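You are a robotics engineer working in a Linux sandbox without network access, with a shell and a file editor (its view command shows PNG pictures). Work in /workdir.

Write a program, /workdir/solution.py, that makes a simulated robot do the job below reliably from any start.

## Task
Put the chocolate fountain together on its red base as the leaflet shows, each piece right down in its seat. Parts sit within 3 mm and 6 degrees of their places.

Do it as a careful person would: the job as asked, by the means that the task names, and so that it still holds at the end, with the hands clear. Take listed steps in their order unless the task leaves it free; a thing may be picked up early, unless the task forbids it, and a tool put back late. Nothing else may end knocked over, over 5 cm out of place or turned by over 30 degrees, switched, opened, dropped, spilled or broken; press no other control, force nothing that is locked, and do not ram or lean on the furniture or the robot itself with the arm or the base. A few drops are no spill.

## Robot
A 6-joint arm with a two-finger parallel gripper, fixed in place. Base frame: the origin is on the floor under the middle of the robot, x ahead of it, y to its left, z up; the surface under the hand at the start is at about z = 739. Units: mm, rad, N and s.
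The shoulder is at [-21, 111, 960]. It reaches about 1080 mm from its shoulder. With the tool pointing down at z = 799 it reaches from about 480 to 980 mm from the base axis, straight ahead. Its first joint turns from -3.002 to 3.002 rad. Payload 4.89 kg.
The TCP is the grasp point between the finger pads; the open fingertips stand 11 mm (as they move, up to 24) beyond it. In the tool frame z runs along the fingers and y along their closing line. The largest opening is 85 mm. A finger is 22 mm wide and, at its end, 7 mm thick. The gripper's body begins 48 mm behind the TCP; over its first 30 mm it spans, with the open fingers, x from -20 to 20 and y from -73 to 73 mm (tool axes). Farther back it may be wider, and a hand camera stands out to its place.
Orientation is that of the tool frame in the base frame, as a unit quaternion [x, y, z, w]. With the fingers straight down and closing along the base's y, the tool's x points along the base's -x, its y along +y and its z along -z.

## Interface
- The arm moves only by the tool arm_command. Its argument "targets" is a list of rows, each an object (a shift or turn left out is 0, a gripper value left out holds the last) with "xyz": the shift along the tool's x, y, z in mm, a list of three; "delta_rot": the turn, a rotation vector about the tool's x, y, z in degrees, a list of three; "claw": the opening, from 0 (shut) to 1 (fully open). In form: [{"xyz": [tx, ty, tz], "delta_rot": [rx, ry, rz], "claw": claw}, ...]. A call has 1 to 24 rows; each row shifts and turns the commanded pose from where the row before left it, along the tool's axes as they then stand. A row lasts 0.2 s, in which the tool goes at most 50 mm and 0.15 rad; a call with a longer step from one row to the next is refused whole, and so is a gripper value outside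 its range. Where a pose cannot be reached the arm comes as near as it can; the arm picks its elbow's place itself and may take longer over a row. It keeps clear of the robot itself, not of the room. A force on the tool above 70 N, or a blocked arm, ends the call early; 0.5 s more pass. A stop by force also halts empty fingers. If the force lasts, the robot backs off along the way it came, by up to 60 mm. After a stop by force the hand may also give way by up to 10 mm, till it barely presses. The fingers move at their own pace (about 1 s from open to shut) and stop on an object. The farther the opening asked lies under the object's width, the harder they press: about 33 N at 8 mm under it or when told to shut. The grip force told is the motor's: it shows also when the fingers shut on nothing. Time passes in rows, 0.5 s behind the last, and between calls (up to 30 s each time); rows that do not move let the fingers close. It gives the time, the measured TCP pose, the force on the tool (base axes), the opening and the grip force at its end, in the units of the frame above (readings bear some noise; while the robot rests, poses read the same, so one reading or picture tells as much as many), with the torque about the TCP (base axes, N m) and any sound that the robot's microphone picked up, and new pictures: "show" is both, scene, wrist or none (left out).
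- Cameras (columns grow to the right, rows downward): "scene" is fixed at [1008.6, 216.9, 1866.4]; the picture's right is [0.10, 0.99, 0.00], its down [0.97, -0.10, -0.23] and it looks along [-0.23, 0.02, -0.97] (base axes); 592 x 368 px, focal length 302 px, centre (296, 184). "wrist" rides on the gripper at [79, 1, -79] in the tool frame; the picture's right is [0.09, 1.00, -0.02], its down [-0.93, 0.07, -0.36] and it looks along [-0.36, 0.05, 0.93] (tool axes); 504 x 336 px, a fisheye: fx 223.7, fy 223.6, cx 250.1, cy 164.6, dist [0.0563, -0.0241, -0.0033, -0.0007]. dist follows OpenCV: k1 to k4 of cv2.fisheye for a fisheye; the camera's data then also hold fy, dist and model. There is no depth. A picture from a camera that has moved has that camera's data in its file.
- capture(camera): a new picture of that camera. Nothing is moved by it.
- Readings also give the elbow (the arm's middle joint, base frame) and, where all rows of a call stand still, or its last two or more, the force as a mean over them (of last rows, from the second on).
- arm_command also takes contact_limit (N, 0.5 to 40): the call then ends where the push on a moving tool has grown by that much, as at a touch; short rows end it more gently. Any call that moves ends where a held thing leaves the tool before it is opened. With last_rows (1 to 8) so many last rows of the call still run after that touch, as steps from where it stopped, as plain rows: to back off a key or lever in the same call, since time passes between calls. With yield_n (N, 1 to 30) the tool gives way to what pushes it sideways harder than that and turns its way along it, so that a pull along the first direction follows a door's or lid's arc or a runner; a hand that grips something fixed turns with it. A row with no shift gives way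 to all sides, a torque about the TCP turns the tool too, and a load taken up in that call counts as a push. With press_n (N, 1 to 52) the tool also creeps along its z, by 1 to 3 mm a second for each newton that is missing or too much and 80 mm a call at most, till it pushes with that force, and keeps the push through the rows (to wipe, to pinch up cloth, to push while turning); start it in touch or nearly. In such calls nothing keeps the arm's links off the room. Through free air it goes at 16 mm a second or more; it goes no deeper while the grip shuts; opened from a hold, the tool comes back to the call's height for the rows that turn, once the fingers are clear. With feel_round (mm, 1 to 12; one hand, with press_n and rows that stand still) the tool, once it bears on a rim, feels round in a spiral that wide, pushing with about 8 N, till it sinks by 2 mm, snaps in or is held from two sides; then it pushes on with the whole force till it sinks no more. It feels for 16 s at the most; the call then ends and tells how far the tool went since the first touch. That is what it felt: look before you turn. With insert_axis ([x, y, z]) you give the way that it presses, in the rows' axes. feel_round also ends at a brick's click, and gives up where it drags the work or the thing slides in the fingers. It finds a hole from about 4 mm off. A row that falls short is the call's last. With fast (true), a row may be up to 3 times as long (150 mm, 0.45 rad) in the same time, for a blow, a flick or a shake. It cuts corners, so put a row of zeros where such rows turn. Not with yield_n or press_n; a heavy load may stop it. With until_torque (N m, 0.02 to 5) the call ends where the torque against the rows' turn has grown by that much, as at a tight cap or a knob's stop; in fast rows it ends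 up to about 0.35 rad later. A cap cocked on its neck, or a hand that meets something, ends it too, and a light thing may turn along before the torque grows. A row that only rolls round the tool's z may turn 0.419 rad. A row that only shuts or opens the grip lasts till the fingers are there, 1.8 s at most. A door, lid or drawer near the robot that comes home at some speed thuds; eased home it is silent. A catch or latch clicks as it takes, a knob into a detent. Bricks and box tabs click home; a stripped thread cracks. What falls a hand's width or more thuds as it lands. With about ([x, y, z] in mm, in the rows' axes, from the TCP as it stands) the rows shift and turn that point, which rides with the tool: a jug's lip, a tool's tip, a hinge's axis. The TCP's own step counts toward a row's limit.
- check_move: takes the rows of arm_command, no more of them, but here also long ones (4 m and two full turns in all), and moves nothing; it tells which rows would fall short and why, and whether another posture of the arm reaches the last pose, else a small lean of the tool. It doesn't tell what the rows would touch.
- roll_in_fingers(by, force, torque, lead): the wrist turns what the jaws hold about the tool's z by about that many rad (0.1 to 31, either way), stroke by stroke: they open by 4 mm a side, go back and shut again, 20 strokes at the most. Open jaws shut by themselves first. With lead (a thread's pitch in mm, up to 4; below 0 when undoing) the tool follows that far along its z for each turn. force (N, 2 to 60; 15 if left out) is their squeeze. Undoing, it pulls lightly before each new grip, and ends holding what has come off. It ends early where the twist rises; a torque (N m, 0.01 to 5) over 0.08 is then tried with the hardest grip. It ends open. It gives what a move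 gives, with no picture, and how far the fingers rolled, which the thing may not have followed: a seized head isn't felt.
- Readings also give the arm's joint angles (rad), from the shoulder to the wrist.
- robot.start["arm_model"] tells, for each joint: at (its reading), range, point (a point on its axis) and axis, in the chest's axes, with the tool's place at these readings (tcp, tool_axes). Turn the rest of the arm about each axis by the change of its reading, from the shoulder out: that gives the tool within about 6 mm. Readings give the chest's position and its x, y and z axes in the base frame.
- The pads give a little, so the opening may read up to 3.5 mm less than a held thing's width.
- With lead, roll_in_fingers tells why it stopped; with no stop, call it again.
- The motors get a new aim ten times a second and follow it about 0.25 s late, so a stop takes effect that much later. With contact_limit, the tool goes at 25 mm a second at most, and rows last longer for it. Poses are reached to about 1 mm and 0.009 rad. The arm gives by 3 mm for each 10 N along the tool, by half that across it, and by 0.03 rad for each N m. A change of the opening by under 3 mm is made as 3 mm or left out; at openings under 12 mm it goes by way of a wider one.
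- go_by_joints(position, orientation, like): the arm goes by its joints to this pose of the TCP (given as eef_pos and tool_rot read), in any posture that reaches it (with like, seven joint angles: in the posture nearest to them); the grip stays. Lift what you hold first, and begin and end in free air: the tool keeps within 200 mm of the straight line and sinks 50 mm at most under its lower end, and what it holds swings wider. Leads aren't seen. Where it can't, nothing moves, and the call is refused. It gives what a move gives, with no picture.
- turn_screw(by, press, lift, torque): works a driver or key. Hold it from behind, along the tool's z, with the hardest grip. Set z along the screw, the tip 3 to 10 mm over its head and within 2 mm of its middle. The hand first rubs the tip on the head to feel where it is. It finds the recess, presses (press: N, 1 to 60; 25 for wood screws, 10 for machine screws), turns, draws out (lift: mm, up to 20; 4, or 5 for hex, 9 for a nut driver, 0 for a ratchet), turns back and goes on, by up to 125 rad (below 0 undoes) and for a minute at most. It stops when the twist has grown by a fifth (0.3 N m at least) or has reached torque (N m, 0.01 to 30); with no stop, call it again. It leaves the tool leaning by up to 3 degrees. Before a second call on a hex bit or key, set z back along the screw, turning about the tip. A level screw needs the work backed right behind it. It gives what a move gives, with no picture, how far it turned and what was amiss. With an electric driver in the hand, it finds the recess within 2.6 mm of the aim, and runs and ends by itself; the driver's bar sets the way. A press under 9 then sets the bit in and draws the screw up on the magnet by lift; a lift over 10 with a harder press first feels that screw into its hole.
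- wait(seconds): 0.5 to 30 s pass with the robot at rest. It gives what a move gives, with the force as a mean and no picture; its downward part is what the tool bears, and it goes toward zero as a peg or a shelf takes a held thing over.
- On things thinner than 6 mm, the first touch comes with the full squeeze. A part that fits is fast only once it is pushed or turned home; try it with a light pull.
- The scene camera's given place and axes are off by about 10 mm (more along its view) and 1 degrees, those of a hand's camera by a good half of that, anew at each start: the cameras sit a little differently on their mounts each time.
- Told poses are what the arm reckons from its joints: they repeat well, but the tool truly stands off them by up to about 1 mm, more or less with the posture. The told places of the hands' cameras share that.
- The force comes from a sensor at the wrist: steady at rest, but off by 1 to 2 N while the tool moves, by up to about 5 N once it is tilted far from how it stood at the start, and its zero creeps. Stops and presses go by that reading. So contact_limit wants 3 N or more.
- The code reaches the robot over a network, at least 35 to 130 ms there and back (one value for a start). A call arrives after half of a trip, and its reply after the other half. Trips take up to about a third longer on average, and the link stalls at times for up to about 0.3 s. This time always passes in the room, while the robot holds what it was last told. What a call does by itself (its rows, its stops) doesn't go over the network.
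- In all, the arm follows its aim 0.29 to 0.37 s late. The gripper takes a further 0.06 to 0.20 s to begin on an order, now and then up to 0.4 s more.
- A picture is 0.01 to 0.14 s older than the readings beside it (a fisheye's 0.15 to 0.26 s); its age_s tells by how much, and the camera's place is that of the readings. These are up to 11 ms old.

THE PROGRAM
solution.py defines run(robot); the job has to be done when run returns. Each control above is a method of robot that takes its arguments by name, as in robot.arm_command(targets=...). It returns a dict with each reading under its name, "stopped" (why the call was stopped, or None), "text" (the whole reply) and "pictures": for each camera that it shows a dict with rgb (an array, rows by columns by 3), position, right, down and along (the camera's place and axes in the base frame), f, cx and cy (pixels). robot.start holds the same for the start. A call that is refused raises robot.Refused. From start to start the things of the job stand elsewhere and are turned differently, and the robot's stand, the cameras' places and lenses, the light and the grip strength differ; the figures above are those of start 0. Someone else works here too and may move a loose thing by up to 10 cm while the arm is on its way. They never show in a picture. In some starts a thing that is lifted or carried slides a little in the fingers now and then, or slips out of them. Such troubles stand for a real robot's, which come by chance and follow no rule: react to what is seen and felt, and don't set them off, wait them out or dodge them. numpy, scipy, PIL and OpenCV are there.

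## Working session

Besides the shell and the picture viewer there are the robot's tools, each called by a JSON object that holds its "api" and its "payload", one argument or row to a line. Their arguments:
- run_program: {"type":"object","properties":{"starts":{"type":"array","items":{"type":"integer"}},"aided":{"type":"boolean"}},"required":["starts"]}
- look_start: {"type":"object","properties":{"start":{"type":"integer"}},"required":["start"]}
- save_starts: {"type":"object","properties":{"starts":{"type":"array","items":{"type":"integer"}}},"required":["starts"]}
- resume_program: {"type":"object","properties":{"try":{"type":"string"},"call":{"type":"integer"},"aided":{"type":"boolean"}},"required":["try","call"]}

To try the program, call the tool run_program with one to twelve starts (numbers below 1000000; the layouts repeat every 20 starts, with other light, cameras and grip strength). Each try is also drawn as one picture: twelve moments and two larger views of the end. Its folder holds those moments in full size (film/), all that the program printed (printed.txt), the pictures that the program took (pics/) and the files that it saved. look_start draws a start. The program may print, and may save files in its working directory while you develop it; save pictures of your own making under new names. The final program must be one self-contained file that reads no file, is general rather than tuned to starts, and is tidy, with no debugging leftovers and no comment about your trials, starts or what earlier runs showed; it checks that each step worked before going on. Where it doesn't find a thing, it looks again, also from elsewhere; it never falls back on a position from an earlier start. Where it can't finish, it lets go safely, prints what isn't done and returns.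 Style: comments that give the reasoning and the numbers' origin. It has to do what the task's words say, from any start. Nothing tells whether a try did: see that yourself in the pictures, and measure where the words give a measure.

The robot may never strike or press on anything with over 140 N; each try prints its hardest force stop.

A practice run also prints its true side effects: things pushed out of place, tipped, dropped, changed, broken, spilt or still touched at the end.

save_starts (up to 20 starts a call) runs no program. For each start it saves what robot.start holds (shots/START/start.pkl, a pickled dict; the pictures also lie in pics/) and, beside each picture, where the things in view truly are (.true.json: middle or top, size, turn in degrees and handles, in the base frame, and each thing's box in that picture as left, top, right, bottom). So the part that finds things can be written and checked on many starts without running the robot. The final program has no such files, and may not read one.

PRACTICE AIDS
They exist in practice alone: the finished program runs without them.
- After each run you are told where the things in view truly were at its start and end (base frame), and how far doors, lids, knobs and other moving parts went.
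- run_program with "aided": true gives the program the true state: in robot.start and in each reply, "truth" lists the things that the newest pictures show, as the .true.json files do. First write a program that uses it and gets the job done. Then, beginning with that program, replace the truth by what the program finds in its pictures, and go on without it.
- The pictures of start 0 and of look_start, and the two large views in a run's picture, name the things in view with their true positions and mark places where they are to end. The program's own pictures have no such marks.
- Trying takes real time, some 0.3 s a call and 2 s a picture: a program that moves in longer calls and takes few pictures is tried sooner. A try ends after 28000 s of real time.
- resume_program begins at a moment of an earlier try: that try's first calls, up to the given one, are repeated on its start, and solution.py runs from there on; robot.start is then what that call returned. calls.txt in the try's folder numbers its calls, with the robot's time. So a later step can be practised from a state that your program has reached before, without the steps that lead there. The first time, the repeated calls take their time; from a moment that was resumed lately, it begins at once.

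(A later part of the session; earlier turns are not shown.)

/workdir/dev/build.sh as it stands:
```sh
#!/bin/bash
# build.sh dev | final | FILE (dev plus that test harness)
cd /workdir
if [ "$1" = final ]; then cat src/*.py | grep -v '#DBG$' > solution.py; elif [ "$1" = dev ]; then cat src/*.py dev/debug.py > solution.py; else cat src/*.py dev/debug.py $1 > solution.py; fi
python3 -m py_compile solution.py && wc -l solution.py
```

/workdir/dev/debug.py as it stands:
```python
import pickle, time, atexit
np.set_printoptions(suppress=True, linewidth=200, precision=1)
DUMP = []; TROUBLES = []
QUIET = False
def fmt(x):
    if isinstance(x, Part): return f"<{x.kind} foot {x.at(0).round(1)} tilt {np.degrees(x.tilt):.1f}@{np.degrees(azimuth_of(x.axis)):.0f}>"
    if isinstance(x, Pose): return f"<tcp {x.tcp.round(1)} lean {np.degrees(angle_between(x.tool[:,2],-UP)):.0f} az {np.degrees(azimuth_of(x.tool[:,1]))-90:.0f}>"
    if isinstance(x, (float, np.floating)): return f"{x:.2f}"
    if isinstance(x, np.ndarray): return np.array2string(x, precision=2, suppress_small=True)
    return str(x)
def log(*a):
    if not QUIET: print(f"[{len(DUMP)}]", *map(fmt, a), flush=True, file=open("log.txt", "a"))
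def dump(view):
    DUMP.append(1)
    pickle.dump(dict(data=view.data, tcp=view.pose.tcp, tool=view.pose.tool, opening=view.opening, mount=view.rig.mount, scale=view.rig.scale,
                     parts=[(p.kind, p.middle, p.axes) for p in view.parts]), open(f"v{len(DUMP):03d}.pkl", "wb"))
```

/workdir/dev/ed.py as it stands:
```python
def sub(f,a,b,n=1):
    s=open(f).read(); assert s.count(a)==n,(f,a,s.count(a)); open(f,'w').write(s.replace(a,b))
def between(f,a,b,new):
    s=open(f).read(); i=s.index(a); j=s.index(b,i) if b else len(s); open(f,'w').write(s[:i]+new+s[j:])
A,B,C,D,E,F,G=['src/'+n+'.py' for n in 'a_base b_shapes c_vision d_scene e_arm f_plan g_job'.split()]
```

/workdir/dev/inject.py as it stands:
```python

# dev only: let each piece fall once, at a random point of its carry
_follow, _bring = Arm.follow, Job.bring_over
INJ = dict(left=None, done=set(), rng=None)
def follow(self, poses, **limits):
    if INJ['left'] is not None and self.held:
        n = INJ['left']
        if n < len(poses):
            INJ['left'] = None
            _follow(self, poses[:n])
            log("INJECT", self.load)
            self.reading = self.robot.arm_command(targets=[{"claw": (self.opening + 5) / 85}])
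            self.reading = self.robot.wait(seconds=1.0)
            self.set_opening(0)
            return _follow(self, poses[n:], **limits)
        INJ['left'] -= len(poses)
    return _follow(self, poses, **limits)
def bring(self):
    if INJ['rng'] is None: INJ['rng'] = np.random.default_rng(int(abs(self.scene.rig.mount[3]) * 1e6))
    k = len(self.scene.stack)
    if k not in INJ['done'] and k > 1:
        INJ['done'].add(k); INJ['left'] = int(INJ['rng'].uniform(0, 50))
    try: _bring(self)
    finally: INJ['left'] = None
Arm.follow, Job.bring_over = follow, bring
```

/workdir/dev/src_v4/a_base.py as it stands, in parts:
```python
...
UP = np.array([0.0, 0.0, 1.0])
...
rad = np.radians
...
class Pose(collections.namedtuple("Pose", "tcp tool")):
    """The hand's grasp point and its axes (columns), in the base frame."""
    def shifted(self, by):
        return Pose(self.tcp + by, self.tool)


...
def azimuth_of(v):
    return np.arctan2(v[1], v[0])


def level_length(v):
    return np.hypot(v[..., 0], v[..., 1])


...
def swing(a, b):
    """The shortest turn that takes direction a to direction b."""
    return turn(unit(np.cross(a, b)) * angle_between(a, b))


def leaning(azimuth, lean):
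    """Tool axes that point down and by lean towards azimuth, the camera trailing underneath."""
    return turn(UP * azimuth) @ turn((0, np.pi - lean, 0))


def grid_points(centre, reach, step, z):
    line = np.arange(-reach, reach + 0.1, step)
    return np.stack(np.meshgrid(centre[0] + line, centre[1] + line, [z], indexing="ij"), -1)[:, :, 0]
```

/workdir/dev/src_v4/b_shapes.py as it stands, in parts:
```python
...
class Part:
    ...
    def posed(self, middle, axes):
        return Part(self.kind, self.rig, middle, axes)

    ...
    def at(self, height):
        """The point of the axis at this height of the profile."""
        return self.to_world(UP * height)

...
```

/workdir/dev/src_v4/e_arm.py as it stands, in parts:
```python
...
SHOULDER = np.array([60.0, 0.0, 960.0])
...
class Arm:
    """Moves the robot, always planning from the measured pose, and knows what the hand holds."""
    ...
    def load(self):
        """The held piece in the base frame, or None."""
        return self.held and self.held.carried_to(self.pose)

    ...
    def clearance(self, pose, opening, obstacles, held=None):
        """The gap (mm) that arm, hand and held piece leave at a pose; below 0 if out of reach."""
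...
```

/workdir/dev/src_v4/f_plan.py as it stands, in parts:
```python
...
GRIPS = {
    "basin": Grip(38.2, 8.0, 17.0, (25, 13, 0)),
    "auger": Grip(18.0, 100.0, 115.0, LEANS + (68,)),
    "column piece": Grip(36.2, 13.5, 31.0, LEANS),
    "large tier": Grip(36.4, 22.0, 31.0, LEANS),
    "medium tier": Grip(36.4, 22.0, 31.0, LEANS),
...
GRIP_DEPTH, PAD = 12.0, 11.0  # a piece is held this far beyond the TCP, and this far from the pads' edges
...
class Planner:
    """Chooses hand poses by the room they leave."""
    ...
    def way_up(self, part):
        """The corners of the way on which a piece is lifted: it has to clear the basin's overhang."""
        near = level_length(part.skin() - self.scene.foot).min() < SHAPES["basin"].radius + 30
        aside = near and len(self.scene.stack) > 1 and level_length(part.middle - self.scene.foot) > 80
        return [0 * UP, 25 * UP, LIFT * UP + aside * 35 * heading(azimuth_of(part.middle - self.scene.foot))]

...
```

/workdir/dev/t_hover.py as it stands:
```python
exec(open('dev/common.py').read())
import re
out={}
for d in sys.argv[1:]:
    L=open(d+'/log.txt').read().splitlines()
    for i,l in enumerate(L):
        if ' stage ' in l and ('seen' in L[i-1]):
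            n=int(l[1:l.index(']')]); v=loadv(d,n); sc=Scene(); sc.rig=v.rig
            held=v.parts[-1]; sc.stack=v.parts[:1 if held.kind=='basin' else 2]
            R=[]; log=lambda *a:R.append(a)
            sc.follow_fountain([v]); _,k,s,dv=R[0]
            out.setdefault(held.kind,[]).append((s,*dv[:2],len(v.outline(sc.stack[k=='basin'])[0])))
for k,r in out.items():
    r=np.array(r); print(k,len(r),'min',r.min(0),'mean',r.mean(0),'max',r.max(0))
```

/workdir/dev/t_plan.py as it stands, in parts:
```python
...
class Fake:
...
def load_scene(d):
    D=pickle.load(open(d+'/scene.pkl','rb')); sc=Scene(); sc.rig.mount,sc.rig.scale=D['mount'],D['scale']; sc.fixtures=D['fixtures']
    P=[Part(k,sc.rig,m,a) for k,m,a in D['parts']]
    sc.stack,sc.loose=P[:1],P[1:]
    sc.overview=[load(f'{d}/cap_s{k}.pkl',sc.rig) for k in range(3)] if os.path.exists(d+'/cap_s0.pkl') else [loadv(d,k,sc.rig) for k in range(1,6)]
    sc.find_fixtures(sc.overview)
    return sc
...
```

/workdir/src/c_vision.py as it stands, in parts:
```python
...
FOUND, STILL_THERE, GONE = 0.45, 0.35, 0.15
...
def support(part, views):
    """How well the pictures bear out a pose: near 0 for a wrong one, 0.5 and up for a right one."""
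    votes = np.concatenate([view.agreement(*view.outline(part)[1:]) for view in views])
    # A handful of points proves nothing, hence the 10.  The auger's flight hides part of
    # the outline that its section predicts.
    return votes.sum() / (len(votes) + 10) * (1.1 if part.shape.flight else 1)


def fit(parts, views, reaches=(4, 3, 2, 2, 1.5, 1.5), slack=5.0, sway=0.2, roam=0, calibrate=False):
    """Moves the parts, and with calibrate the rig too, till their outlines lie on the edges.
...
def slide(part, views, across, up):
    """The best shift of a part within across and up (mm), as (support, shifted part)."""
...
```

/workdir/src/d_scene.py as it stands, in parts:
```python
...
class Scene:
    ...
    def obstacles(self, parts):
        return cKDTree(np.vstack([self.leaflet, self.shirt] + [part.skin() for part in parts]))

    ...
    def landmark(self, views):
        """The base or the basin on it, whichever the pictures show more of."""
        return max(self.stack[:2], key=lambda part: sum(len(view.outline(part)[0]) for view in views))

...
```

```bash
cd /workdir && python3 - <<'E'
exec(open('dev/ed.py').read())
between(D,"        widest = self.landmark(views)\n","    def check_seat",'''        before = self.landmark(views)
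        spots = grid_points(before.middle, reach, 30, before.middle[2]).reshape(-1, 3)
        _, now = max((slide(before.posed(spot, before.axes), views, 15, 0) for spot in spots), key=first)
        fit([now], views, slack=(5, 5, 0.01), sway=1e-4)  # it can only have slid along the mat
        seen, shift = support(now, views) > STILL_THERE, now.middle - before.middle
        log("  fountain", before.kind, support(now, views), shift)  #DBG
        if seen and level_length(shift) > 1.5:  # pictures differ among themselves by up to that
            for part in self.stack:
                part.middle, part.views = part.middle + shift, list(views)
        return seen

''')
E
cat dev/t_leaf.py; cat > dev/t_17.py <<'E'
import sys; runs=sys.argv[1:]; sys.argv=['']
exec(open('dev/t_plan.py').read())
for d in runs:
    sc=load_scene(d); arm=Arm(Fake(pickle.load(open(d+'/start.pkl','rb'))),sc); pl=Planner(arm,sc)
    part=[p for p in sc.loose if p.kind=='medium tier'][0]; ob=sc.obstacles(sc.stack); grip=GRIPS[part.kind]
    print(d,fmt(part),sc.leaflet.mean(0))
    for lean in range(20,76,4):
        row=[]
        for a in range(-60,61,6):
            tool=swing(UP,part.axis)@leaning(azimuth_of(part.middle-SHOULDER)+rad(a),rad(lean))
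            ae=min((grip.shallowest-grip.lowest+1)/max(abs(tool[:,0]@part.axis),0.1),16)
            p=Pose(part.at(grip.shallowest)-tool@(PAD-ae,0,GRIP_DEPTH+PAD),tool)
            row.append(min(arm.clearance(p.shifted(s),56,ob) for s in pl.way_up(part)[:int(os.environ.get('N',3))]))
        print(lean,' '.join('%3.0f'%g for g in row))
E
python3 dev/t_17.py runs/022_start77;  N=2 python3 dev/t_17.py runs/022_start77; python3 dev/t_leaf.py runs/022_start77 runs/022_start71 runs/022_start80
```

```text
import sys; args=sys.argv[1:]; sys.argv=['']
exec(open('dev/t_plan.py').read())
for d in args:
    sc=load_scene(d); L=sc.fixtures; T=cKDTree(L); print(d,'leaflet est',L.mean(0),'top',L[:,2].max(), 'turn', np.degrees(azimuth_of(L[-1]-L[-32*2+31] )))
    arm=Arm(Fake(pickle.load(open(d+'/start.pkl','rb'))),sc)
    for f in sorted(glob.glob(d+'/v*.pkl')):
        D=pickle.load(open(f,'rb')); p=Pose(D['tcp'],D['tool']); pts=arm_points(p)
        if pts is None: print(f[-8:],'none',fmt(p)); continue
        g=T.query(pts)[0]-LINK_RADII; c=arm.clearance(p,D['opening'],T)
        if min(g.min(),c)<30: print(f[-8:],fmt(p),'link',g.argmin()//20,g.argmin()%20,'gap %.0f hand %.0f'%(g.min(),c),'at',L[T.query(pts[g.argmin()])[1]].round())
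runs/022_start77 <medium tier foot [865.8 660.2 750.9] tilt 7.7@30> [459.9 543.1 874.7]
20  -1  -1  -1  -1  -1  -1  -1  -1  -1  -1  -1  -1  -1  -1  -1  -1  -1  -1  -1  -1  -1
24  -1  -1  -1  -1  -1  -1  -1  -1  -1  -1  -1  -1  -1  -1  -1  -1  -1  -1  -1  -1  -1
28  -1  -1  -1  -1  -1  -1  -1  -1  -1  -1  -1  -1  -1  -1  -1  -1  -1  -1  -1  -1  -1
32  -1  -1  -1  -1  -1  -1  -1  -1  -1  -1  -1  -1  -1  -1  -1  -1  -1  -1  -1  -1  -1
36  -1  -1  -1  -1  -1  -1  -1  -1  -1  -1  -1  -1  -1  -1  -1  -1  -1  -1  -1  -1  -1
40  -1  -1  -1  -1  -1  -1  -1  -1  -1  -1  -1  -1  -1  -1  -1  -1  -1  -1  -1  -1  -1
44  -1  -1  -1  -1  -1  -1  -1  -1  -7  -4  -3  -5 -11 -19  -1  -1  -1  -1  -1  -1  -1
48  -1  -1  -1  -1  -1  -1  -7  -7  -1   2   3   1  -5 -13 -24  -1  -1  -1  -1  -1  -1
52  -1  -1  -1  -1  -1  -1 -10  -4   2   5   5   3  -2 -10 -21 -33  -1  -1  -1  -1  -1
56  -1  -1  -1  -1  -1 -28 -11  -4   1   4   5   2  -3 -12 -22 -34  -1  -1  -1  -1  -1
60  -1  -1  -1  -1  -1 -26  -9  -1  -1  -1  -1  -1  -1  -1 -13 -27 -40  -1  -1  -1  -1
64  -1  -1  -1  -1  -1 -32 -14  -1  -1  -1  -1  -1  -1  -8 -20 -33 -40  -1  -1  -1  -1
68  -1  -1  -1  -1  -1 -39 -20  -5  -1  -1  -1  -1  -8 -17 -29 -39 -37  -1  -1  -1  -1
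72  -1  -1  -1  -1  -1 -33 -14  -1  -1  -1  -1  -1  -1  -1 -15 -31 -41  -1  -1  -1  -1
runs/022_start77 <medium tier foot [865.8 660.2 750.9] tilt 7.7@30> [459.9 543.1 874.7]
20  -1  -1  -1  -1  -1  -1  -1  -1  -1  -1  -1  -1  -1  -1  -1  -1  -1  -1  -1  -1  -1
24  -1  -1  -1  -1  -1  -1  -1  -1  -1  -1  -1  -1  -1  -1  -1  -1  -1  -1  -1  -1  -1
28  -1  -1  -1  -1  -1  -1  -1  -1  -1  -1  -1  -1  -1  -1  -1  -1  -1  -1  -1  -1  -1
32  -1  -1  -1  -1  -1  -1  -1  -1  -1  -1  -1  -1  -1  -1  -1  -1  -1  -1  -1  -1  -1
36  -1  -1  -1  -1  -1  -1  -1  -1  -1  -1  -1  -1  -1  -1  -1  -1  -1  -1  -1  -1  -1
40  -1  -1  -1  -1  -1  -1  -1  -1  -1  -1  -1  -1  -1  -1  -1  -1  -1  -1  -1  -1  -1
44  -1  -1  -1  -1  -1  -1  -1  -1  -7  -4  -3  -5 -11 -19  -1  -1  -1  -1  -1  -1  -1
48  -1  -1  -1  -1  -1  -1  -7  -7  -1   2   3   1  -5 -13 -24  -1  -1  -1  -1  -1  -1
52  -1  -1  -1  -1  -1  -1 -10  -4   2   5   5   3  -2 -10 -21 -33  -1  -1  -1  -1  -1
56  -1  -1  -1  -1  -1 -28 -11  -4   1   4   5   2  -3 -12 -22 -34  -1  -1  -1  -1  -1
60  -1  -1  -1  -1  -1 -26  -9  -1  -1  -1  -1  -1  -1  -1 -13 -27 -40  -1  -1  -1  -1
64  -1  -1  -1  -1  -1 -32 -14  -1  -1  -1  -1  -1  -1  -8 -20 -33 -40  -1  -1  -1  -1
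68  -1  -1  -1  -1  -1 -39 -20  -5  -1  -1  -1  -1  -8 -17 -29 -39 -35  -1  -1  -1  -1
72  -1  -1  -1  -1  -1  -1  -1  -1  -1  -1  -1  -1  -1  -1  -1  -1  -1  -1  -1  -1  -1
runs/022_start77 leaflet est [459.73 541.76 875.11] top 1006.3171016106359 turn 97.33333333333329
v080.pkl <tcp [856.2 651.4 823.8] lean 42 az 39> link 1 8 gap 17 hand 17 at [ 412.  321. 1006.]
v081.pkl <tcp [855.2 652.3 802. ] lean 42 az 39> link 1 8 gap 6 hand 6 at [ 412.  321. 1006.]
v082.pkl <tcp [855.2 652.3 799.7] lean 42 az 39> link 1 8 gap 5 hand 5 at [ 412.  321. 1006.]
runs/022_start71 leaflet est [602.35 230.44 869.33] top 1000.5323717618965 turn 77.3333333333329
v026.pkl <tcp [1007.1  302.   812.6] lean 34 az 33> link 2 3 gap 26 hand 26 at [ 486.   59. 1001.]
v027.pkl <tcp [1005.5  301.9  787.6] lean 34 az 33> link 2 3 gap 14 hand 14 at [ 486.   59. 1001.]
v028.pkl <tcp [1005.5  301.9  787.7] lean 34 az 33> link 2 3 gap 14 hand 14 at [ 486.   59. 1001.]
v031.pkl <tcp [873.1 267.6 798.9] lean 35 az 30> link 4 0 gap 28 hand 28 at [585. 209. 890.]
v032.pkl <tcp [850.9 254.6 836.4] lean 35 az 30> link 4 0 gap 30 hand 30 at [557. 195. 933.]
runs/022_start80 leaflet est [467.72 469.15 868.35] top 999.5545851513264 turn 89.16666666666633
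v099.pkl <tcp [911.3 381.9 786.1] lean 42 az -36> link 1 8 gap 24 hand 24 at [ 389.  257. 1000.]
v100.pkl <tcp [911.2 382.  786.1] lean 42 az -36> link 1 8 gap 23 hand 23 at [ 389.  257. 1000.]
```

```bash
cd /workdir && dev/build.sh dev/inject.py && python3 dev/t_hover.py runs/022_start71 && python3 dev/t_det.py runs/022_start80
```

```text
1629 solution.py
basin 1 min [  0.6    0.27  -0.26 158.  ] mean [  0.6    0.27  -0.26 158.  ] max [  0.6    0.27  -0.26 158.  ]
auger 1 min [  0.66   0.17  -0.36 334.  ] mean [  0.66   0.17  -0.36 334.  ] max [  0.66   0.17  -0.36 334.  ]
column piece 1 min [  0.57   0.38  -0.24 306.  ] mean [  0.57   0.38  -0.24 306.  ] max [  0.57   0.38  -0.24 306.  ]
large tier 1 min [  0.64   0.28  -0.38 263.  ] mean [  0.64   0.28  -0.38 263.  ] max [  0.64   0.28  -0.38 263.  ]
80 22 24 10 min 0.59 err 2.0 leaf [0. 0. 0.] 1408 wrong: col:0.54 cro:0.51 sma:0.46
```

{"api": "run_program", "payload": {
  "starts": [81,82,83,85,86,87,89,93]
}}

```text
start 81: the program ran to its end; ended at 935 s after 612 calls; force stops 0; side effects: none; picture: runs/023_start81/film.png
truly, at the start (base frame, mm): fountain motor base middle [754.0, 208.0, 796.0], turned -164.0 degrees; fountain basin middle [666.0, -197.0, 774.0], turned 28.0 degrees; fountain auger middle [581.0, 118.0, 839.0], turned 78.0 degrees; column piece middle [729.0, 26.0, 776.0], turned -145.0 degrees; large fountain tier middle [603.0, 415.0, 773.0], turned 118.0 degrees; column piece middle [870.0, 479.0, 764.0], turned -118.0 degrees; medium fountain tier middle [831.0, 328.0, 773.0], turned 63.0 degrees; column piece middle [794.0, -85.0, 776.0], turned 136.0 degrees; small fountain tier middle [588.0, -22.0, 773.0], turned -28.0 degrees; fountain crown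 middle [806.0, -253.0, 770.0], turned -116.0 degrees; teal t-shirt middle [424.0, -100.0, 776.0], its own corners (two of the hem, then the upper outer ends) [[398.0, -89.0, 776.0], [419.0, -134.0, 744.0], [449.0, -39.0, 744.0], [472.0, -212.0, 744.0]], the middle of its top edge [472.0, -122.0, 744.0], 18% lying open; teal parts board middle [696.0, 107.0, 756.0], turned 89.0 degrees
truly, at the end (base frame, mm): 
Trouble: the column piece slipped out of the fingers.
Trouble: the large tier slipped out of the fingers.
Trouble: the column piece slipped out of the fingers.
Trouble: the medium tier slipped out of the fingers.
Trouble: the hand cannot get at the column piece.
Trouble: the hand cannot get at the column piece.
Trouble: the hand cannot get at the column piece.
Not put on: column piece, small tier, crown

start 82: the program ran to its end; ended at 926 s after 614 calls; force stops 0; side effects: none; picture: runs/023_start82/film.png
truly, at the start (base frame, mm): fountain motor base middle [804.0, 48.0, 800.0], turned 67.0 degrees; fountain basin middle [689.0, -329.0, 778.0], turned 180.0 degrees; fountain auger middle [645.0, 78.0, 842.0], turned -12.0 degrees; column piece middle [758.0, -143.0, 780.0], turned -178.0 degrees; large fountain tier middle [719.0, 218.0, 777.0], turned 36.0 degrees; column piece middle [960.0, 441.0, 769.0], turned -128.0 degrees; medium fountain tier middle [886.0, 276.0, 777.0], turned 22.0 degrees; column piece middle [879.0, -256.0, 769.0], turned -119.0 degrees; small fountain tier middle [618.0, -194.0, 777.0], turned -145.0 degrees; fountain crown middle [881.0, -167.0, 763.0], turned -102.0 degrees; teal t-shirt middle [444.0, -115.0, 781.0], its own corners (two of the hem, then the upper outer ends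) [[420.0, -99.0, 782.0], [433.0, -147.0, 749.0], [480.0, -59.0, 749.0], [472.0, -234.0, 749.0]], the middle of its top edge [488.0, -145.0, 750.0], 18% lying open
truly, at the end (base frame, mm): fountain motor base middle [804.0, 48.0, 800.0], turned 67.0 degrees; fountain basin middle [805.0, 48.0, 835.0], turned -149.0 degrees; fountain auger middle [804.0, 48.0, 908.0], turned 4.0 degrees; large fountain tier middle [804.0, 48.0, 875.0], turned -117.0 degrees; column piece middle [926.0, 563.0, 767.0], turned -168.0 degrees; medium fountain tier middle [805.0, 48.0, 927.0], turned 21.0 degrees; small fountain tier middle [618.0, -194.0, 777.0], turned -145.0 degrees; fountain crown middle [882.0, -159.0, 763.0], turned -73.0 degrees; chocolate fountain leaflet middle [545.0, 403.0, 881.0], turned 75.0 degrees
Trouble: the auger slipped out of the fingers.
Trouble: the column piece slipped out of the fingers.
Trouble: the large tier slipped out of the fingers.
Trouble: the column piece slipped out of the fingers.
Trouble: the hand cannot get at the column piece.
Trouble: the hand cannot get at the column piece.
Trouble: the hand cannot get at the column piece.
Not put on: column piece, small tier, crown

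start 83: the program ran to its end; ended at 1716 s after 1145 calls; force stops 0; side effects: none; picture: runs/023_start83/film.png
truly, at the start (base frame, mm): fountain motor base middle [806.0, -108.0, 798.0], turned -109.0 degrees; fountain basin middle [631.0, -406.0, 776.0], turned 36.0 degrees; fountain auger middle [652.0, -92.0, 840.0], turned -14.0 degrees; column piece middle [770.0, -224.0, 778.0], turned -91.0 degrees; large fountain tier middle [759.0, 227.0, 775.0], turned 164.0 degrees; column piece middle [917.0, 199.0, 778.0], turned -137.0 degrees; medium fountain tier middle [930.0, 55.0, 773.0], turned -15.0 degrees; column piece middle [880.0, -352.0, 767.0], turned -166.0 degrees; small fountain tier middle [620.0, -239.0, 775.0], turned 122.0 degrees; fountain crown middle [783.0, -575.0, 761.0], turned -31.0 degrees; teal parts board middle [745.0, -125.0, 759.0], turned 78.0 degrees; chocolate fountain leaflet middle [537.0, 174.0, 879.0], turned 76.0 degrees; teal t-shirt middle [440.0, -287.0, 780.0], its own corners (two of the hem, then the upper outer ends) [[416.0, -271.0, 780.0], [428.0, -320.0, 748.0], [477.0, -233.0, 748.0], [464.0, -407.0, 748.0]], the middle of its top edge [483.0, -319.0, 748.0], 18% lying open
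truly, at the end (base frame, mm): fountain motor base middle [806.0, -108.0, 798.0], turned -109.0 degrees; fountain basin middle [805.0, -108.0, 832.0], turned 89.0 degrees; column piece middle [806.0, -108.0, 952.0], turned -31.0 degrees; large fountain tier middle [806.0, -108.0, 872.0], turned 98.0 degrees; medium fountain tier middle [806.0, -109.0, 923.0], turned 117.0 degrees; small fountain tier middle [806.0, -109.0, 974.0], turned -137.0 degrees; fountain crown middle [806.0, -108.0, 997.0], turned 128.0 degrees; teal parts board middle [745.0, -125.0, 759.0], turned 78.0 degrees; chocolate fountain leaflet middle [541.0, 180.0, 879.0], turned 76.0 degrees; teal t-shirt middle [440.0, -287.0, 780.0], its own corners (two of the hem, then the upper outer ends) [[416.0, -271.0, 780.0], [428.0, -320.0, 748.0], [477.0, -233.0, 748.0], [464.0, -407.0, 748.0]], the middle of its top edge [483.0, -319.0, 748.0], 18% lying open
Trouble: the auger slipped out of the fingers.
Trouble: the column piece slipped out of the fingers.
Trouble: the column piece slipped out of the fingers.
Trouble: the column piece cannot be seated as it is held.
Trouble: the large tier slipped out of the fingers.
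Trouble: the large tier slipped out of the fingers.
Trouble: the column piece slipped out of the fingers.
Trouble: the medium tier slipped out of the fingers.
Trouble: the column piece slipped out of the fingers.
Trouble: the small tier slipped out of the fingers.
Trouble: the crown slipped out of the fingers.
The fountain is put together; each piece was felt and seen to sit in its seat.

start 85: the program ran to its end; ended at 1753 s after 1137 calls; force stops 0; side effects: none; picture: runs/023_start85/film.png
truly, at the start (base frame, mm): fountain motor base middle [751.0, -104.0, 795.0], turned 88.0 degrees; fountain basin middle [649.0, -426.0, 773.0], turned 39.0 degrees; fountain auger middle [622.0, -56.0, 838.0], turned 131.0 degrees; column piece middle [766.0, -231.0, 775.0], turned 36.0 degrees; large fountain tier middle [743.0, 235.0, 772.0], turned -108.0 degrees; column piece middle [853.0, 269.0, 775.0], turned -144.0 degrees; medium fountain tier middle [952.0, 53.0, 761.0], turned -150.0 degrees; column piece middle [869.0, -287.0, 764.0], turned 142.0 degrees; small fountain tier middle [654.0, -227.0, 772.0], turned 30.0 degrees; fountain crown middle [883.0, -395.0, 758.0], turned -123.0 degrees; chocolate fountain leaflet middle [535.0, 227.0, 876.0], turned 79.0 degrees
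truly, at the end (base frame, mm): fountain motor base middle [751.0, -104.0, 795.0], turned 88.0 degrees; fountain basin middle [751.0, -104.0, 830.0], turned 103.0 degrees; large fountain tier middle [751.0, -104.0, 871.0], turned -45.0 degrees; medium fountain tier middle [751.0, -104.0, 923.0], turned -54.0 degrees; column piece middle [751.0, -104.0, 953.0], turned -52.0 degrees; small fountain tier middle [751.0, -104.0, 975.0], turned 156.0 degrees; fountain crown middle [751.0, -105.0, 998.0], turned -106.0 degrees; teal parts board middle [728.0, -95.0, 756.0], turned 77.0 degrees; chocolate fountain leaflet middle [535.0, 227.0, 876.0], turned 79.0 degrees; teal t-shirt middle [432.0, -240.0, 776.0], its own corners (two of the hem, then the upper outer ends) [[409.0, -224.0, 776.0], [420.0, -273.0, 744.0], [470.0, -186.0, 744.0], [457.0, -360.0, 744.0]], the middle of its top edge [475.0, -272.0, 744.0], 18% lying open
Trouble: the column piece slipped out of the fingers.
Trouble: the large tier slipped out of the fingers.
Trouble: the column piece is not to be seen.
Trouble: the column piece slipped out of the fingers.
Trouble: the column piece cannot be seated as it is held.
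Trouble: the medium tier slipped out of the fingers.
Trouble: the column piece does not lie as it was seen before.
Trouble: the column piece slipped out of the fingers.
Trouble: the small tier slipped out of the fingers.
Trouble: the small tier does not lie as it was seen before.
Trouble: the small tier does not lie as it was seen before.
The fountain is put together; each piece was felt and seen to sit in its seat.

start 86: the program ran to its end; ended at 846 s after 487 calls; force stops 0; side effects: none; picture: runs/023_start86/film.png
truly, at the start (base frame, mm): fountain motor base middle [820.0, 104.0, 785.0], turned -16.0 degrees; fountain basin middle [670.0, -253.0, 764.0], turned -93.0 degrees; fountain auger middle [619.0, 25.0, 827.0], turned 80.0 degrees; column piece middle [763.0, -113.0, 765.0], turned -59.0 degrees; large fountain tier middle [665.0, 307.0, 763.0], turned 78.0 degrees; column piece middle [880.0, 411.0, 765.0], turned -115.0 degrees; medium fountain tier middle [872.0, 287.0, 763.0], turned 78.0 degrees; column piece middle [916.0, -223.0, 754.0], turned -58.0 degrees; small fountain tier middle [623.0, -99.0, 763.0], turned 145.0 degrees; fountain crown middle [866.0, -130.0, 749.0], turned -19.0 degrees; chocolate fountain leaflet middle [476.0, 384.0, 866.0], turned 90.0 degrees; teal parts board middle [731.0, 31.0, 746.0], turned 86.0 degrees
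truly, at the end (base frame, mm): fountain motor base middle [820.0, 104.0, 785.0], turned -16.0 degrees; fountain basin middle [820.0, 103.0, 820.0], turned -18.0 degrees; fountain auger middle [819.0, 104.0, 892.0], turned 100.0 degrees; column piece middle [819.0, 104.0, 838.0], turned -102.0 degrees; large fountain tier middle [613.0, 257.0, 763.0], turned 86.0 degrees; column piece middle [882.0, 506.0, 754.0], turned 116.0 degrees; medium fountain tier middle [872.0, 287.0, 763.0], turned 78.0 degrees; column piece middle [916.0, -223.0, 754.0], turned -58.0 degrees; small fountain tier middle [623.0, -99.0, 763.0], turned 145.0 degrees; fountain crown middle [866.0, -130.0, 749.0], turned -19.0 degrees; chocolate fountain leaflet middle [475.0, 385.0, 866.0], turned 90.0 degrees; teal parts board middle [731.0, 31.0, 746.0], turned 86.0 degrees
Trouble: the column piece slipped out of the fingers.
Trouble: the large tier does not lie as it was seen before.
Trouble: the large tier slipped out of the fingers.
Trouble: the hand cannot get at the large tier.
Trouble: the hand cannot get at the large tier.
Trouble: the hand cannot get at the large tier.
Not put on: large tier, column piece, medium tier, column piece, small tier, crown

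start 87: the program ran to its end; ended at 1485 s after 915 calls; force stops 0; side effects: cf crown on the floor; picture: runs/023_start87/film.png
truly, at the start (base frame, mm): fountain motor base middle [743.0, 106.0, 798.0], turned 104.0 degrees; fountain basin middle [621.0, -266.0, 776.0], turned -151.0 degrees; fountain auger middle [551.0, 64.0, 842.0], turned 90.0 degrees; column piece middle [776.0, -113.0, 778.0], turned -40.0 degrees; large fountain tier middle [568.0, 342.0, 775.0], turned 76.0 degrees; column piece middle [843.0, 413.0, 766.0], turned 160.0 degrees; medium fountain tier middle [828.0, 290.0, 770.0], turned -141.0 degrees; column piece middle [805.0, -258.0, 767.0], turned 3.0 degrees; small fountain tier middle [574.0, -83.0, 775.0], turned 150.0 degrees; fountain crown middle [864.0, -178.0, 760.0], turned -118.0 degrees; teal parts board middle [653.0, 63.0, 758.0], turned 90.0 degrees; teal t-shirt middle [392.0, -147.0, 777.0], its own corners (two of the hem, then the upper outer ends) [[365.0, -136.0, 778.0], [387.0, -181.0, 746.0], [416.0, -85.0, 745.0], [441.0, -258.0, 745.0]], the middle of its top edge [440.0, -169.0, 746.0], 18% lying open
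truly, at the end (base frame, mm): fountain motor base middle [743.0, 106.0, 798.0], turned 104.0 degrees; fountain basin middle [742.0, 106.0, 834.0], turned -102.0 degrees; fountain auger middle [742.0, 106.0, 910.0], turned 105.0 degrees; large fountain tier middle [741.0, 106.0, 876.0], turned 83.0 degrees; medium fountain tier middle [742.0, 106.0, 929.0], turned -99.0 degrees; small fountain tier middle [742.0, 106.0, 982.0], turned 53.0 degrees; teal parts board middle [653.0, 63.0, 758.0], turned 90.0 degrees; chocolate fountain leaflet middle [386.0, 409.0, 877.0], turned 89.0 degrees
Trouble: the large tier slipped out of the fingers.
Trouble: the column piece slipped out of the fingers.
Trouble: the medium tier slipped out of the fingers.
Trouble: the small tier slipped out of the fingers.
Trouble: the small tier does not lie as it was seen before.
Trouble: the crown slipped out of the fingers.
Trouble: the hand cannot get at the crown.
Trouble: the hand cannot get at the crown.
Trouble: the hand cannot get at the crown.
Not put on: crown

start 89: the program ran to its end; ended at 1114 s after 702 calls; force stops 0; side effects: none; picture: runs/023_start89/film.png
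truly, at the start (base frame, mm): fountain motor base middle [659.0, 293.0, 799.0], turned 83.0 degrees; fountain basin middle [671.0, -100.0, 777.0], turned 138.0 degrees; fountain auger middle [518.0, 248.0, 843.0], turned 97.0 degrees; column piece middle [692.0, 135.0, 779.0], turned 9.0 degrees; large fountain tier middle [464.0, 577.0, 776.0], turned 123.0 degrees; column piece middle [645.0, 644.0, 779.0], turned -26.0 degrees; medium fountain tier middle [742.0, 512.0, 771.0], turned 179.0 degrees; column piece middle [831.0, 51.0, 767.0], turned -27.0 degrees; small fountain tier middle [591.0, 39.0, 776.0], turned -19.0 degrees; fountain crown middle [849.0, -41.0, 762.0], turned -151.0 degrees; chocolate fountain leaflet middle [268.0, 559.0, 879.0], turned 101.0 degrees
truly, at the end (base frame, mm): fountain motor base middle [659.0, 294.0, 799.0], turned 83.0 degrees; fountain basin middle [660.0, 294.0, 835.0], turned 167.0 degrees; fountain auger middle [660.0, 294.0, 910.0], turned 107.0 degrees; large fountain tier middle [660.0, 294.0, 877.0], turned 7.0 degrees; column piece middle [840.0, 851.0, 765.0], turned 62.0 degrees; medium fountain tier middle [661.0, 295.0, 929.0], turned 163.0 degrees; small fountain tier middle [591.0, 39.0, 776.0], turned -19.0 degrees; fountain crown middle [849.0, -41.0, 762.0], turned -151.0 degrees; chocolate fountain leaflet middle [268.0, 559.0, 879.0], turned 101.0 degrees
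Trouble: the column piece slipped out of the fingers.
Trouble: the large tier slipped out of the fingers.
Trouble: the column piece slipped out of the fingers.
Trouble: there is no clear way for the arm.
Trouble: the medium tier slipped out of the fingers.
Trouble: the hand cannot get at the column piece.
Trouble: the hand cannot get at the column piece.
Trouble: the hand cannot get at the column piece.
Not put on: column piece, small tier, crown

start 93: the program ran to its end; ended at 1223 s after 777 calls; force stops 0; side effects: none; picture: runs/023_start93/film.png
truly, at the start (base frame, mm): fountain motor base middle [736.0, -35.0, 794.0], turned 83.0 degrees; fountain basin middle [613.0, -319.0, 772.0], turned -40.0 degrees; fountain auger middle [579.0, 25.0, 836.0], turned 50.0 degrees; column piece middle [695.0, -201.0, 774.0], turned 118.0 degrees; large fountain tier middle [697.0, 353.0, 771.0], turned -63.0 degrees; column piece middle [850.0, 304.0, 774.0], turned 117.0 degrees; medium fountain tier middle [779.0, 155.0, 771.0], turned -1.0 degrees; column piece middle [803.0, -229.0, 763.0], turned 115.0 degrees; small fountain tier middle [576.0, -149.0, 771.0], turned -127.0 degrees; fountain crown middle [799.0, -317.0, 757.0], turned 135.0 degrees; teal parts board middle [677.0, -13.0, 755.0], turned 80.0 degrees; teal t-shirt middle [377.0, -177.0, 775.0], its own corners (two of the hem, then the upper outer ends) [[353.0, -162.0, 776.0], [367.0, -210.0, 743.0], [411.0, -120.0, 743.0], [408.0, -295.0, 743.0]], the middle of its top edge [421.0, -206.0, 744.0], 18% lying open; chocolate fountain leaflet middle [457.0, 319.0, 875.0], turned 81.0 degrees
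truly, at the end (base frame, mm): fountain motor base middle [736.0, -35.0, 794.0], turned 83.0 degrees; fountain basin middle [736.0, -35.0, 828.0], turned 2.0 degrees; column piece middle [735.0, -35.0, 949.0], turned -156.0 degrees; large fountain tier middle [736.0, -35.0, 869.0], turned 35.0 degrees; medium fountain tier middle [736.0, -35.0, 920.0], turned 85.0 degrees; small fountain tier middle [736.0, -35.0, 971.0], turned 105.0 degrees; fountain crown middle [736.0, -35.0, 995.0], turned 170.0 degrees; teal parts board middle [677.0, -13.0, 755.0], turned 80.0 degrees; chocolate fountain leaflet middle [457.0, 319.0, 875.0], turned 81.0 degrees; teal t-shirt middle [377.0, -177.0, 775.0], its own corners (two of the hem, then the upper outer ends) [[353.0, -162.0, 776.0], [367.0, -210.0, 743.0], [411.0, -120.0, 743.0], [408.0, -295.0, 743.0]], the middle of its top edge [421.0, -206.0, 744.0], 18% lying open
Trouble: the large tier slipped out of the fingers.
Trouble: the column piece slipped out of the fingers.
Trouble: the medium tier slipped out of the fingers.
Trouble: the column piece slipped out of the fingers.
Trouble: the small tier slipped out of the fingers.
The fountain is put together; each piece was felt and seen to sit in its seat.
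```

```bash
cd /workdir && dev/build.sh dev; for s in 81 82 86 87 89; do echo "== $s"; egrep "INJECT|SLIP|TROUBLE|\] pick|put down|SEATED" runs/023_start$s/log.txt | cut -c1-170 | tail -n +3; grep stock runs/023_start$s/log.txt | tail -4; done
```

```text
1604 solution.py
== 81
[24] pick <auger foot [581.6 118.4 753.7] tilt 0.1@-168> <tcp [573.4 118.6 881.2] lean 42 az -2> gap 60
[35] SEATED? auger [ 0.32  0.15 -0.37] [-0.31  0.02 -0.37] 0.44 t 182.30
[36] pick <column piece foot [872.  479.6 743. ] tilt 1.5@52> <tcp [864.9 482.3 781.4] lean 41 az -14> gap 29.32
[41] INJECT <column piece foot [870.5 479.7 813.5] tilt 0.4@-14>
[41]   SLIP at <tcp [862.  482.  851.9] lean 42 az -15> 0.00 None
[41] TROUBLE the column piece slipped out of the fingers
[50] pick <column piece foot [729.9  26.3 755.1] tilt 0.7@141> <tcp [727.8  18.8 793.5] lean 42 az 77> gap 31.93
[63] SEATED? column piece [ 0.11  0.35 -0.42] [ 0.13  0.42 -0.42] 0.21 t 320.40
[64] pick <large tier foot [604.4 415.5 754.4] tilt 0.1@-153> <tcp [605.3 407.5 801.5] lean 42 az -263> gap 41.79
[69] INJECT <large tier foot [603.5 415.5 824.1] tilt 0.1@-142>
[69]   SLIP at <tcp [604.6 408.2 871.3] lean 42 az -263> 0.00 None
[69] TROUBLE the large tier slipped out of the fingers
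[78] pick <large tier foot [604.4 416.8 754.6] tilt 0.2@-143> <tcp [603.2 424.6 801.8] lean 42 az -83> gap 37.49
[91] SEATED? large tier [ 0.8  -0.34  0.06] [ 0.83 -0.37  0.06] 0.11 t 466.20
[92] pick <column piece foot [796.2 -86.1 754.2] tilt 2.1@135> <tcp [792.1 -77.7 792.3] lean 44 az -67> gap 50.38
[97] INJECT <column piece foot [805.3  -9.3 824.7] tilt 0.8@-12>
[97]   SLIP at <tcp [777.5 -17.3 863.7] lean 32 az 14> 0.00 None
[97] TROUBLE the column piece slipped out of the fingers
[106] pick <column piece foot [766.5 -27.1 773.6] tilt 90.5@-134> <tcp [741.5 -53.  783.2] lean 34 az -134> gap 43.07
[119] SEATED? column piece [-0.68  0.13  0.09] [-0.26  0.22  0.09] 1.18 t 626.80
[120] pick <medium tier foot [832.3 328.4 754.2] tilt 0.4@69> <tcp [829.3 336.1 801.3] lean 42 az -67> gap 19.70
[125] INJECT <medium tier foot [853.7 367.4 859.8] tilt 3.5@-39>
[125]   SLIP at <tcp [848.  364.4 906.1] lean 40 az 6> 0.00 None
[125] TROUBLE the medium tier slipped out of the fingers
[134] pick <medium tier foot [901.6 365.5 741.9] tilt 1.7@74> <tcp [895.6 371.6 788.9] lean 43 az -37> gap 17.97
[147] SEATED? medium tier [-0.33 -0.41  0.31] [-0.37 -0.43  0.31] 0.15 t 772.70
[153] TROUBLE the hand cannot get at the column piece
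[167] TROUBLE the hand cannot get at the column piece
[181] TROUBLE the hand cannot get at the column piece
[161]   stock <small tier foot [589.  -22.1 753.4] tilt 0.9@-150>
[175]   stock <column piece foot [934.4 570.2 785.4] tilt 179.4@50>
[175]   stock <crown foot [ 806.7 -252.6  755.1] tilt 4.1@-71>
[175]   stock <small tier foot [589.  -22.1 753.4] tilt 0.9@-150>
== 82
[24] pick <auger foot [644.5  77.7 759.4] tilt 0.1@21> <tcp [636.7  78.8 883.9] lean 42 az -7> gap 52.44
[29] INJECT <auger foot [670.3  74.1 875.6] tilt 0.4@-62>
[29]   SLIP at <tcp [662.9  72.9 999. ] lean 42 az 4> 0.00 None
[29] TROUBLE the auger slipped out of the fingers
[38] pick <auger foot [670.8  73.2 759.1] tilt 0.2@90> <tcp [662.9  74.8 883.6] lean 42 az -8> gap 40.34
[49] SEATED? auger [-0.49  0.4   0.16] [-0.66  0.36  0.16] 0.13 t 253.40
[50] pick <column piece foot [959.4 438.9 749.1] tilt 2.9@52> <tcp [953.4 436.9 787.4] lean 39 az 26> gap 20.53
[55] INJECT <column piece foot [954.5 427.6 819.8] tilt 0.7@9>
[55]   SLIP at <tcp [947.9 423.9 858.3] lean 42 az 24> 0.00 None
[55] TROUBLE the column piece slipped out of the fingers
[64] pick <column piece foot [ 758.2 -142.7  759.8] tilt 0.2@107> <tcp [ 754.6 -149.8  797.8] lean 42 az 63> gap 49.19
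[77] SEATED? column piece [ 0.37 -0.46 -0.69] [ 0.67 -0.56 -0.69] 0.88 t 392.10
[78] pick <large tier foot [718.9 218.1 760. ] tilt 0.4@-178> <tcp [718.2 226.1 806.5] lean 42 az -87> gap 51.56
[83] INJECT <large tier foot [724.6 228.4 929.5] tilt 2.1@-53>
[83]   SLIP at <tcp [718.4 227.  976.3] lean 41 az -1> 0.00 None
[83] TROUBLE the large tier slipped out of the fingers
[92] pick <large tier foot [726.5 231.8 759.9] tilt 0.6@176> <tcp [729.5 239.  806.4] lean 42 az -116> gap 60
[105] SEATED? large tier [ 0.17 -0.18  0.85] [ 0.24 -0.18  0.85] 0.24 t 549.50
[106] pick <column piece foot [ 878.  -256.3  748.5] tilt 0.9@-24> <tcp [ 874.3 -263.3  786.4] lean 42 az 58> gap 37.92
[111] INJECT <column piece foot [ 856.5 -165.3  831.1] tilt 0.4@57>
[111]   SLIP at <tcp [ 848.7 -165.7  868.9] lean 42 az 3> 0.00 None
[111] TROUBLE the column piece slipped out of the fingers
[120] pick <column piece foot [ 724.9 -176.7  778.4] tilt 90.6@-86> <tcp [ 727.7 -214.6  786. ] lean 49 az -86> gap 37.86
[133] SEATED? column piece [-1.61  0.53 -0.26] [-1.33  0.4  -0.26] 0.87 t 700.10
[134] pick <medium tier foot [885.8 276.2 759.2] tilt 0.8@87> <tcp [877.8 276.3 805.7] lean 42 az 4> gap 29.93
[147] SEATED? medium tier [0.35 0.08 0.29] [0.34 0.15 0.29] 0.26 t 761.60
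[153] TROUBLE the hand cannot get at the column piece
[167] TROUBLE the hand cannot get at the column piece
[181] TROUBLE the hand cannot get at the column piece
[161]   stock <crown foot [ 880.8 -166.9  748.7] tilt 2.2@-66>
[175]   stock <column piece foot [930.  543.2 767. ] tilt 90.4@102>
[175]   stock <small tier foot [ 618.  -193.4  759.5] tilt 0.2@-124>
[175]   stock <crown foot [ 880.8 -166.9  748.7] tilt 2.2@-66>
== 86
[24] pick <auger foot [619.3  25.2 744.9] tilt 0.2@-103> <tcp [611.4  26.5 868.6] lean 42 az -12> gap 45.33
[35] SEATED? auger [ 0.93  0.33 -1.01] [ 0.26  0.25 -1.01] 0.48 t 192.70
[36] pick <column piece foot [880.3 412.5 744.7] tilt 1.9@36> <tcp [873.5 411.6 782.8] lean 40 az 12> gap 36.16
[41] INJECT <column piece foot [877.5 398.1 815.8] tilt 0.5@-92>
[41]   SLIP at <tcp [869.3 395.7 853.4] lean 42 az 11> 0.00 None
[41] TROUBLE the column piece slipped out of the fingers
[50] pick <column piece foot [ 763.3 -113.   745. ] tilt 0.6@112> <tcp [ 758.1 -118.8  782.9] lean 42 az 51> gap 39.09
[63] SEATED? column piece [-0.05  0.03 -0.67] [ 0.15  0.02 -0.67] 0.56 t 335.80
[64] pick <large tier foot [665.  306.9 745.4] tilt 0.4@-143> <tcp [664.3 298.7 791.6] lean 42 az 87> gap 33.51
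[66] TROUBLE the large tier does not lie as it was seen before
[75] pick <large tier foot [696.2 228.8 745.6] tilt 0.6@-132> <tcp [695.2 236.4 791.9] lean 42 az -85> gap 60
[80] INJECT <large tier foot [ 676.8  251.7 1024.7] tilt 0.7@-63>
[80]   SLIP at <tcp [ 675.7  258.8 1071.3] lean 41 az -84> 0.00 None
[80] TROUBLE the large tier slipped out of the fingers
[103] TROUBLE the hand cannot get at the large tier
[126] TROUBLE the hand cannot get at the large tier
[149] TROUBLE the hand cannot get at the large tier
[145]   stock <column piece foot [882.7 508.2 773.9] tilt 177.6@-113>
[145]   stock <crown foot [ 864.9 -129.8  735. ] tilt 5.1@-23>
[145]   stock <medium tier foot [871.6 287.8 745.1] tilt 0.3@29>
[145]   stock <small tier foot [623.6 -98.2 744.9] tilt 1.1@-150>
== 87
[24] pick <auger foot [550.5  64.6 756.3] tilt 0.1@-64> <tcp [542.7  65.3 884.3] lean 42 az -8> gap 45.35
[35] SEATED? auger [-0.27 -0.44  0.7 ] [-0.84 -0.36  0.7 ] 0.38 t 189.00
[36] pick <column piece foot [842.7 413.4 744.2] tilt 1.0@75> <tcp [834.8 414.3 782.7] lean 42 az -2> gap 33.38
[49] SEATED? column piece [-2.12 -0.15 -0.25] [-1.51 -0.1  -0.26] 1.65 t 256.00
[50] pick <large tier foot [568.3 342.7 756.5] tilt 0.2@20> <tcp [569.  334.7 803.7] lean 42 az -266> gap 52.33
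[55] INJECT <large tier foot [613.8 285.4 987.5] tilt 0.1@152>
[55]   SLIP at <tcp [ 606.6  283.6 1034.8] lean 42 az 8> 0.00 None
[55] TROUBLE the large tier slipped out of the fingers
[64] pick <large tier foot [614.4 284.3 755.8] tilt 0.3@159> <tcp [612.5 292.2 803.1] lean 42 az -78> gap 60
[77] SEATED? large tier [-0.22  0.01  0.66] [-0.25  0.02  0.66] 0.10 t 412.10
[78] pick <column piece foot [ 774.9 -112.9  756. ] tilt 1.1@-36> <tcp [ 769.  -118.   794.5] lean 42 az 36> gap 38.82
[83] INJECT <column piece foot [ 774.7 -111.7  827. ] tilt 1.2@41>
[83]   SLIP at <tcp [ 768.1 -114.7  865.6] lean 41 az 19> 0.00 None
[83] TROUBLE the column piece slipped out of the fingers
[92] pick <column piece foot [ 774.3 -112.7  757. ] tilt 0.2@100> <tcp [ 768.2 -109.8  796.2] lean 34 az -24> gap 30.08
[105] SEATED? column piece [-0.07 -0.14 -0.19] [ 0.44 -0.09 -0.2 ] 1.39 t 551.00
[106] pick <medium tier foot [825.3 290.7 750.4] tilt 8.5@4> <tcp [824.4 292.4 798.3] lean 34 az -9> gap 30.70
[111] INJECT <medium tier foot [829.1 293.2 823.4] tilt 4.7@2>
[111]   SLIP at <tcp [825.5 292.5 870.9] lean 37 az -2> 0.00 None
[111] TROUBLE the medium tier slipped out of the fingers
[120] pick <medium tier foot [844.5 300.8 742.6] tilt 1.4@26> <tcp [839.3 306.4 789.9] lean 41 az -39> gap 38.31
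[133] SEATED? medium tier [0.47 0.19 0.55] [0.51 0.27 0.55] 0.26 t 689.40
[134] pick <column piece foot [ 801.7 -256.3  745.9] tilt 7.1@-18> <tcp [ 799.7 -253.3  785. ] lean 35 az -34> gap 31.74
[147] SEATED? column piece [-0.37  0.48 -0.49] [ 0.1   0.46 -0.49] 1.28 t 752.20
[148] pick <small tier foot [573.2 -81.9 756.2] tilt 0.5@-77> <tcp [572.5 -74.3 803.5] lean 41 az -84> gap 29.17
[153] INJECT <small tier foot [626.3 -24.  932. ] tilt 1.1@125>
[153]   SLIP at <tcp [617.4 -25.2 979.4] lean 42 az 9> 0.00 None
[153] TROUBLE the small tier slipped out of the fingers
[162] pick <small tier foot [ 610.4 -112.   783.3] tilt 126.6@-116> <tcp [ 593.2 -146.5  771. ] lean 52 az -116> gap 28.29
[163] TROUBLE the small tier does not lie as it was seen before
[183] pick <small tier foot [ 610.5 -116.4  792.8] tilt 177.6@-8> <tcp [ 620.4 -122.4  787.7] lean 58 az -34> gap 60
[188] put down <tcp [ 678.3 -229.1  799.1] lean 2 az -60> <small tier foot [ 673.6 -219.5  792.1] tilt 118.0@-61>
[192] pick <small tier foot [ 673.2 -220.6  791.8] tilt 119.5@-62> <tcp [ 693.3 -258.5  780.3] lean 58 az -62> gap 60
[205] SEATED? small tier [-0.16 -0.33  0.97] [-0.2  -0.47  0.97] 0.45 t 1084.30
[206] pick <crown foot [ 862.7 -177.1  745.2] tilt 2.7@-53> <tcp [ 856.6 -174.8  782.3] lean 40 az -27> gap 60
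[211] INJECT <crown foot [801.7 -31.5 935.2] tilt 0.2@-27>
[211]   SLIP at <tcp [794.3 -33.2 971.7] lean 42 az 8> 0.00 None
[211] TROUBLE the crown slipped out of the fingers
[231] TROUBLE the hand cannot get at the crown
[253] TROUBLE the hand cannot get at the crown
[274] TROUBLE the hand cannot get at the crown
[182]   stock <crown foot [ 862.7 -177.1  745.2] tilt 2.7@-53>
[230]   stock <crown foot [781.1 143.3 827.4] tilt 38.9@-159>
[250]   stock <crown foot [749.1 149.2 830.1] tilt 16.1@-138>
[272]   stock <crown foot [757.2 138.5 832.6] tilt 14.5@157>
== 89
[24] pick <auger foot [519.  247.8 757.4] tilt 0.1@130> <tcp [511.1 246.  884.5] lean 42 az 13> gap 47.75
[35] SEATED? auger [-1.79 -0.85  0.75] [-1.63 -0.75  0.75] 0.13 t 190.20
[36] pick <column piece foot [645.2 642.6 758. ] tilt 3.8@87> <tcp [637.5 646.8 796.2] lean 43 az -12> gap 41.64
[41] INJECT <column piece foot [646.1 611.2 827.3] tilt 1.1@-13>
[41]   SLIP at <tcp [639.3 611.6 867.2] lean 41 az -4> 0.00 None
[41] TROUBLE the column piece slipped out of the fingers
[50] pick <column piece foot [692.4 134.6 758.1] tilt 1.1@136> <tcp [691.5 127.1 796.5] lean 41 az 87> gap 41.24
[63] SEATED? column piece [ 1.28  0.68 -0.94] [ 1.53  0.82 -0.94] 0.78 t 340.00
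[64] pick <large tier foot [464.7 576.2 757.4] tilt 0.3@167> <tcp [465.9 568.3 804.4] lean 42 az -260> gap 35.00
[69] INJECT <large tier foot [536.7 475.5 946.7] tilt 0.2@-50>
[69]   SLIP at <tcp [529.4 471.8 994. ] lean 42 az 24> 0.00 None
[69] TROUBLE the large tier slipped out of the fingers
[78] pick <large tier foot [540.4 468.2 757.3] tilt 0.6@166> <tcp [535.8 461.4 804.3] lean 42 az 59> gap 26.60
[91] SEATED? large tier [-0.19 -0.34  0.82] [-0.2  -0.23  0.82] 0.34 t 491.80
[92] pick <column piece foot [831.   50.5 746.5] tilt 0.5@110> <tcp [823.7  54.3 784.8] lean 42 az -26> gap 30.87
[97] INJECT <column piece foot [787.9 114.3 827.9] tilt 0.1@-164>
[97]   SLIP at <tcp [780.6 111.  866.1] lean 42 az 24> 0.00 None
[97] TROUBLE the column piece slipped out of the fingers
[106] pick <column piece foot [814.  487.1 764.3] tilt 92.4@-145> <tcp [799.7 470.7 779.8] lean 25 az -55> gap 7.17
[111] put down <tcp [549.1 565.2 788.9] lean 68 az 29> <column piece foot [555.  560.4 763.7] tilt 24.0@-59>
[114] TROUBLE there is no clear way for the arm
[123] pick <column piece foot [602.6 604.  777.6] tilt 90.6@-37> <tcp [622.4 588.8 789.3] lean 1 az -37> gap 60
[128] put down <tcp [562.6 515.  789.3] lean 0 az 30> <column piece foot [541.2 502.6 776.7] tilt 90.0@30>
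[132] pick <column piece foot [541.9 502.4 777.6] tilt 90.8@30> <tcp [572.9 520.5 787. ] lean 35 az 30> gap 39.94
[145] SEATED? column piece [-0.59 -0.23  0.12] [-0.45 -0.24  0.12] 0.38 t 787.40
[146] pick <medium tier foot [739.9 510.9 751.8] tilt 8.4@20> <tcp [739.  516.5 799.1] lean 36 az -23> gap 56.57
[151] INJECT <medium tier foot [737.3 501.2 893. ] tilt 2.4@7>
[151]   SLIP at <tcp [731.6 498.8 940.6] lean 39 az 17> 0.00 None
[151] TROUBLE the medium tier slipped out of the fingers
[160] pick <medium tier foot [754.7 523.6 745. ] tilt 2.5@42> <tcp [761.  518.5 792. ] lean 42 az -233> gap 43.23
[173] SEATED? medium tier [0.38 0.22 0.37] [0.4  0.22 0.37] 0.05 t 942.50
[179] TROUBLE the hand cannot get at the column piece
[193] TROUBLE the hand cannot get at the column piece
[207] TROUBLE the hand cannot get at the column piece
[187]   stock <small tier foot [591.8  38.4 757.6] tilt 0.2@48>
[201]   stock <column piece foot [859.5 841.3 765.3] tilt 90.5@151>
[201]   stock <crown foot [847.4 -41.1 747.7] tilt 6.1@-22>
[201]   stock <small tier foot [591.8  38.4 757.6] tilt 0.2@48>
```

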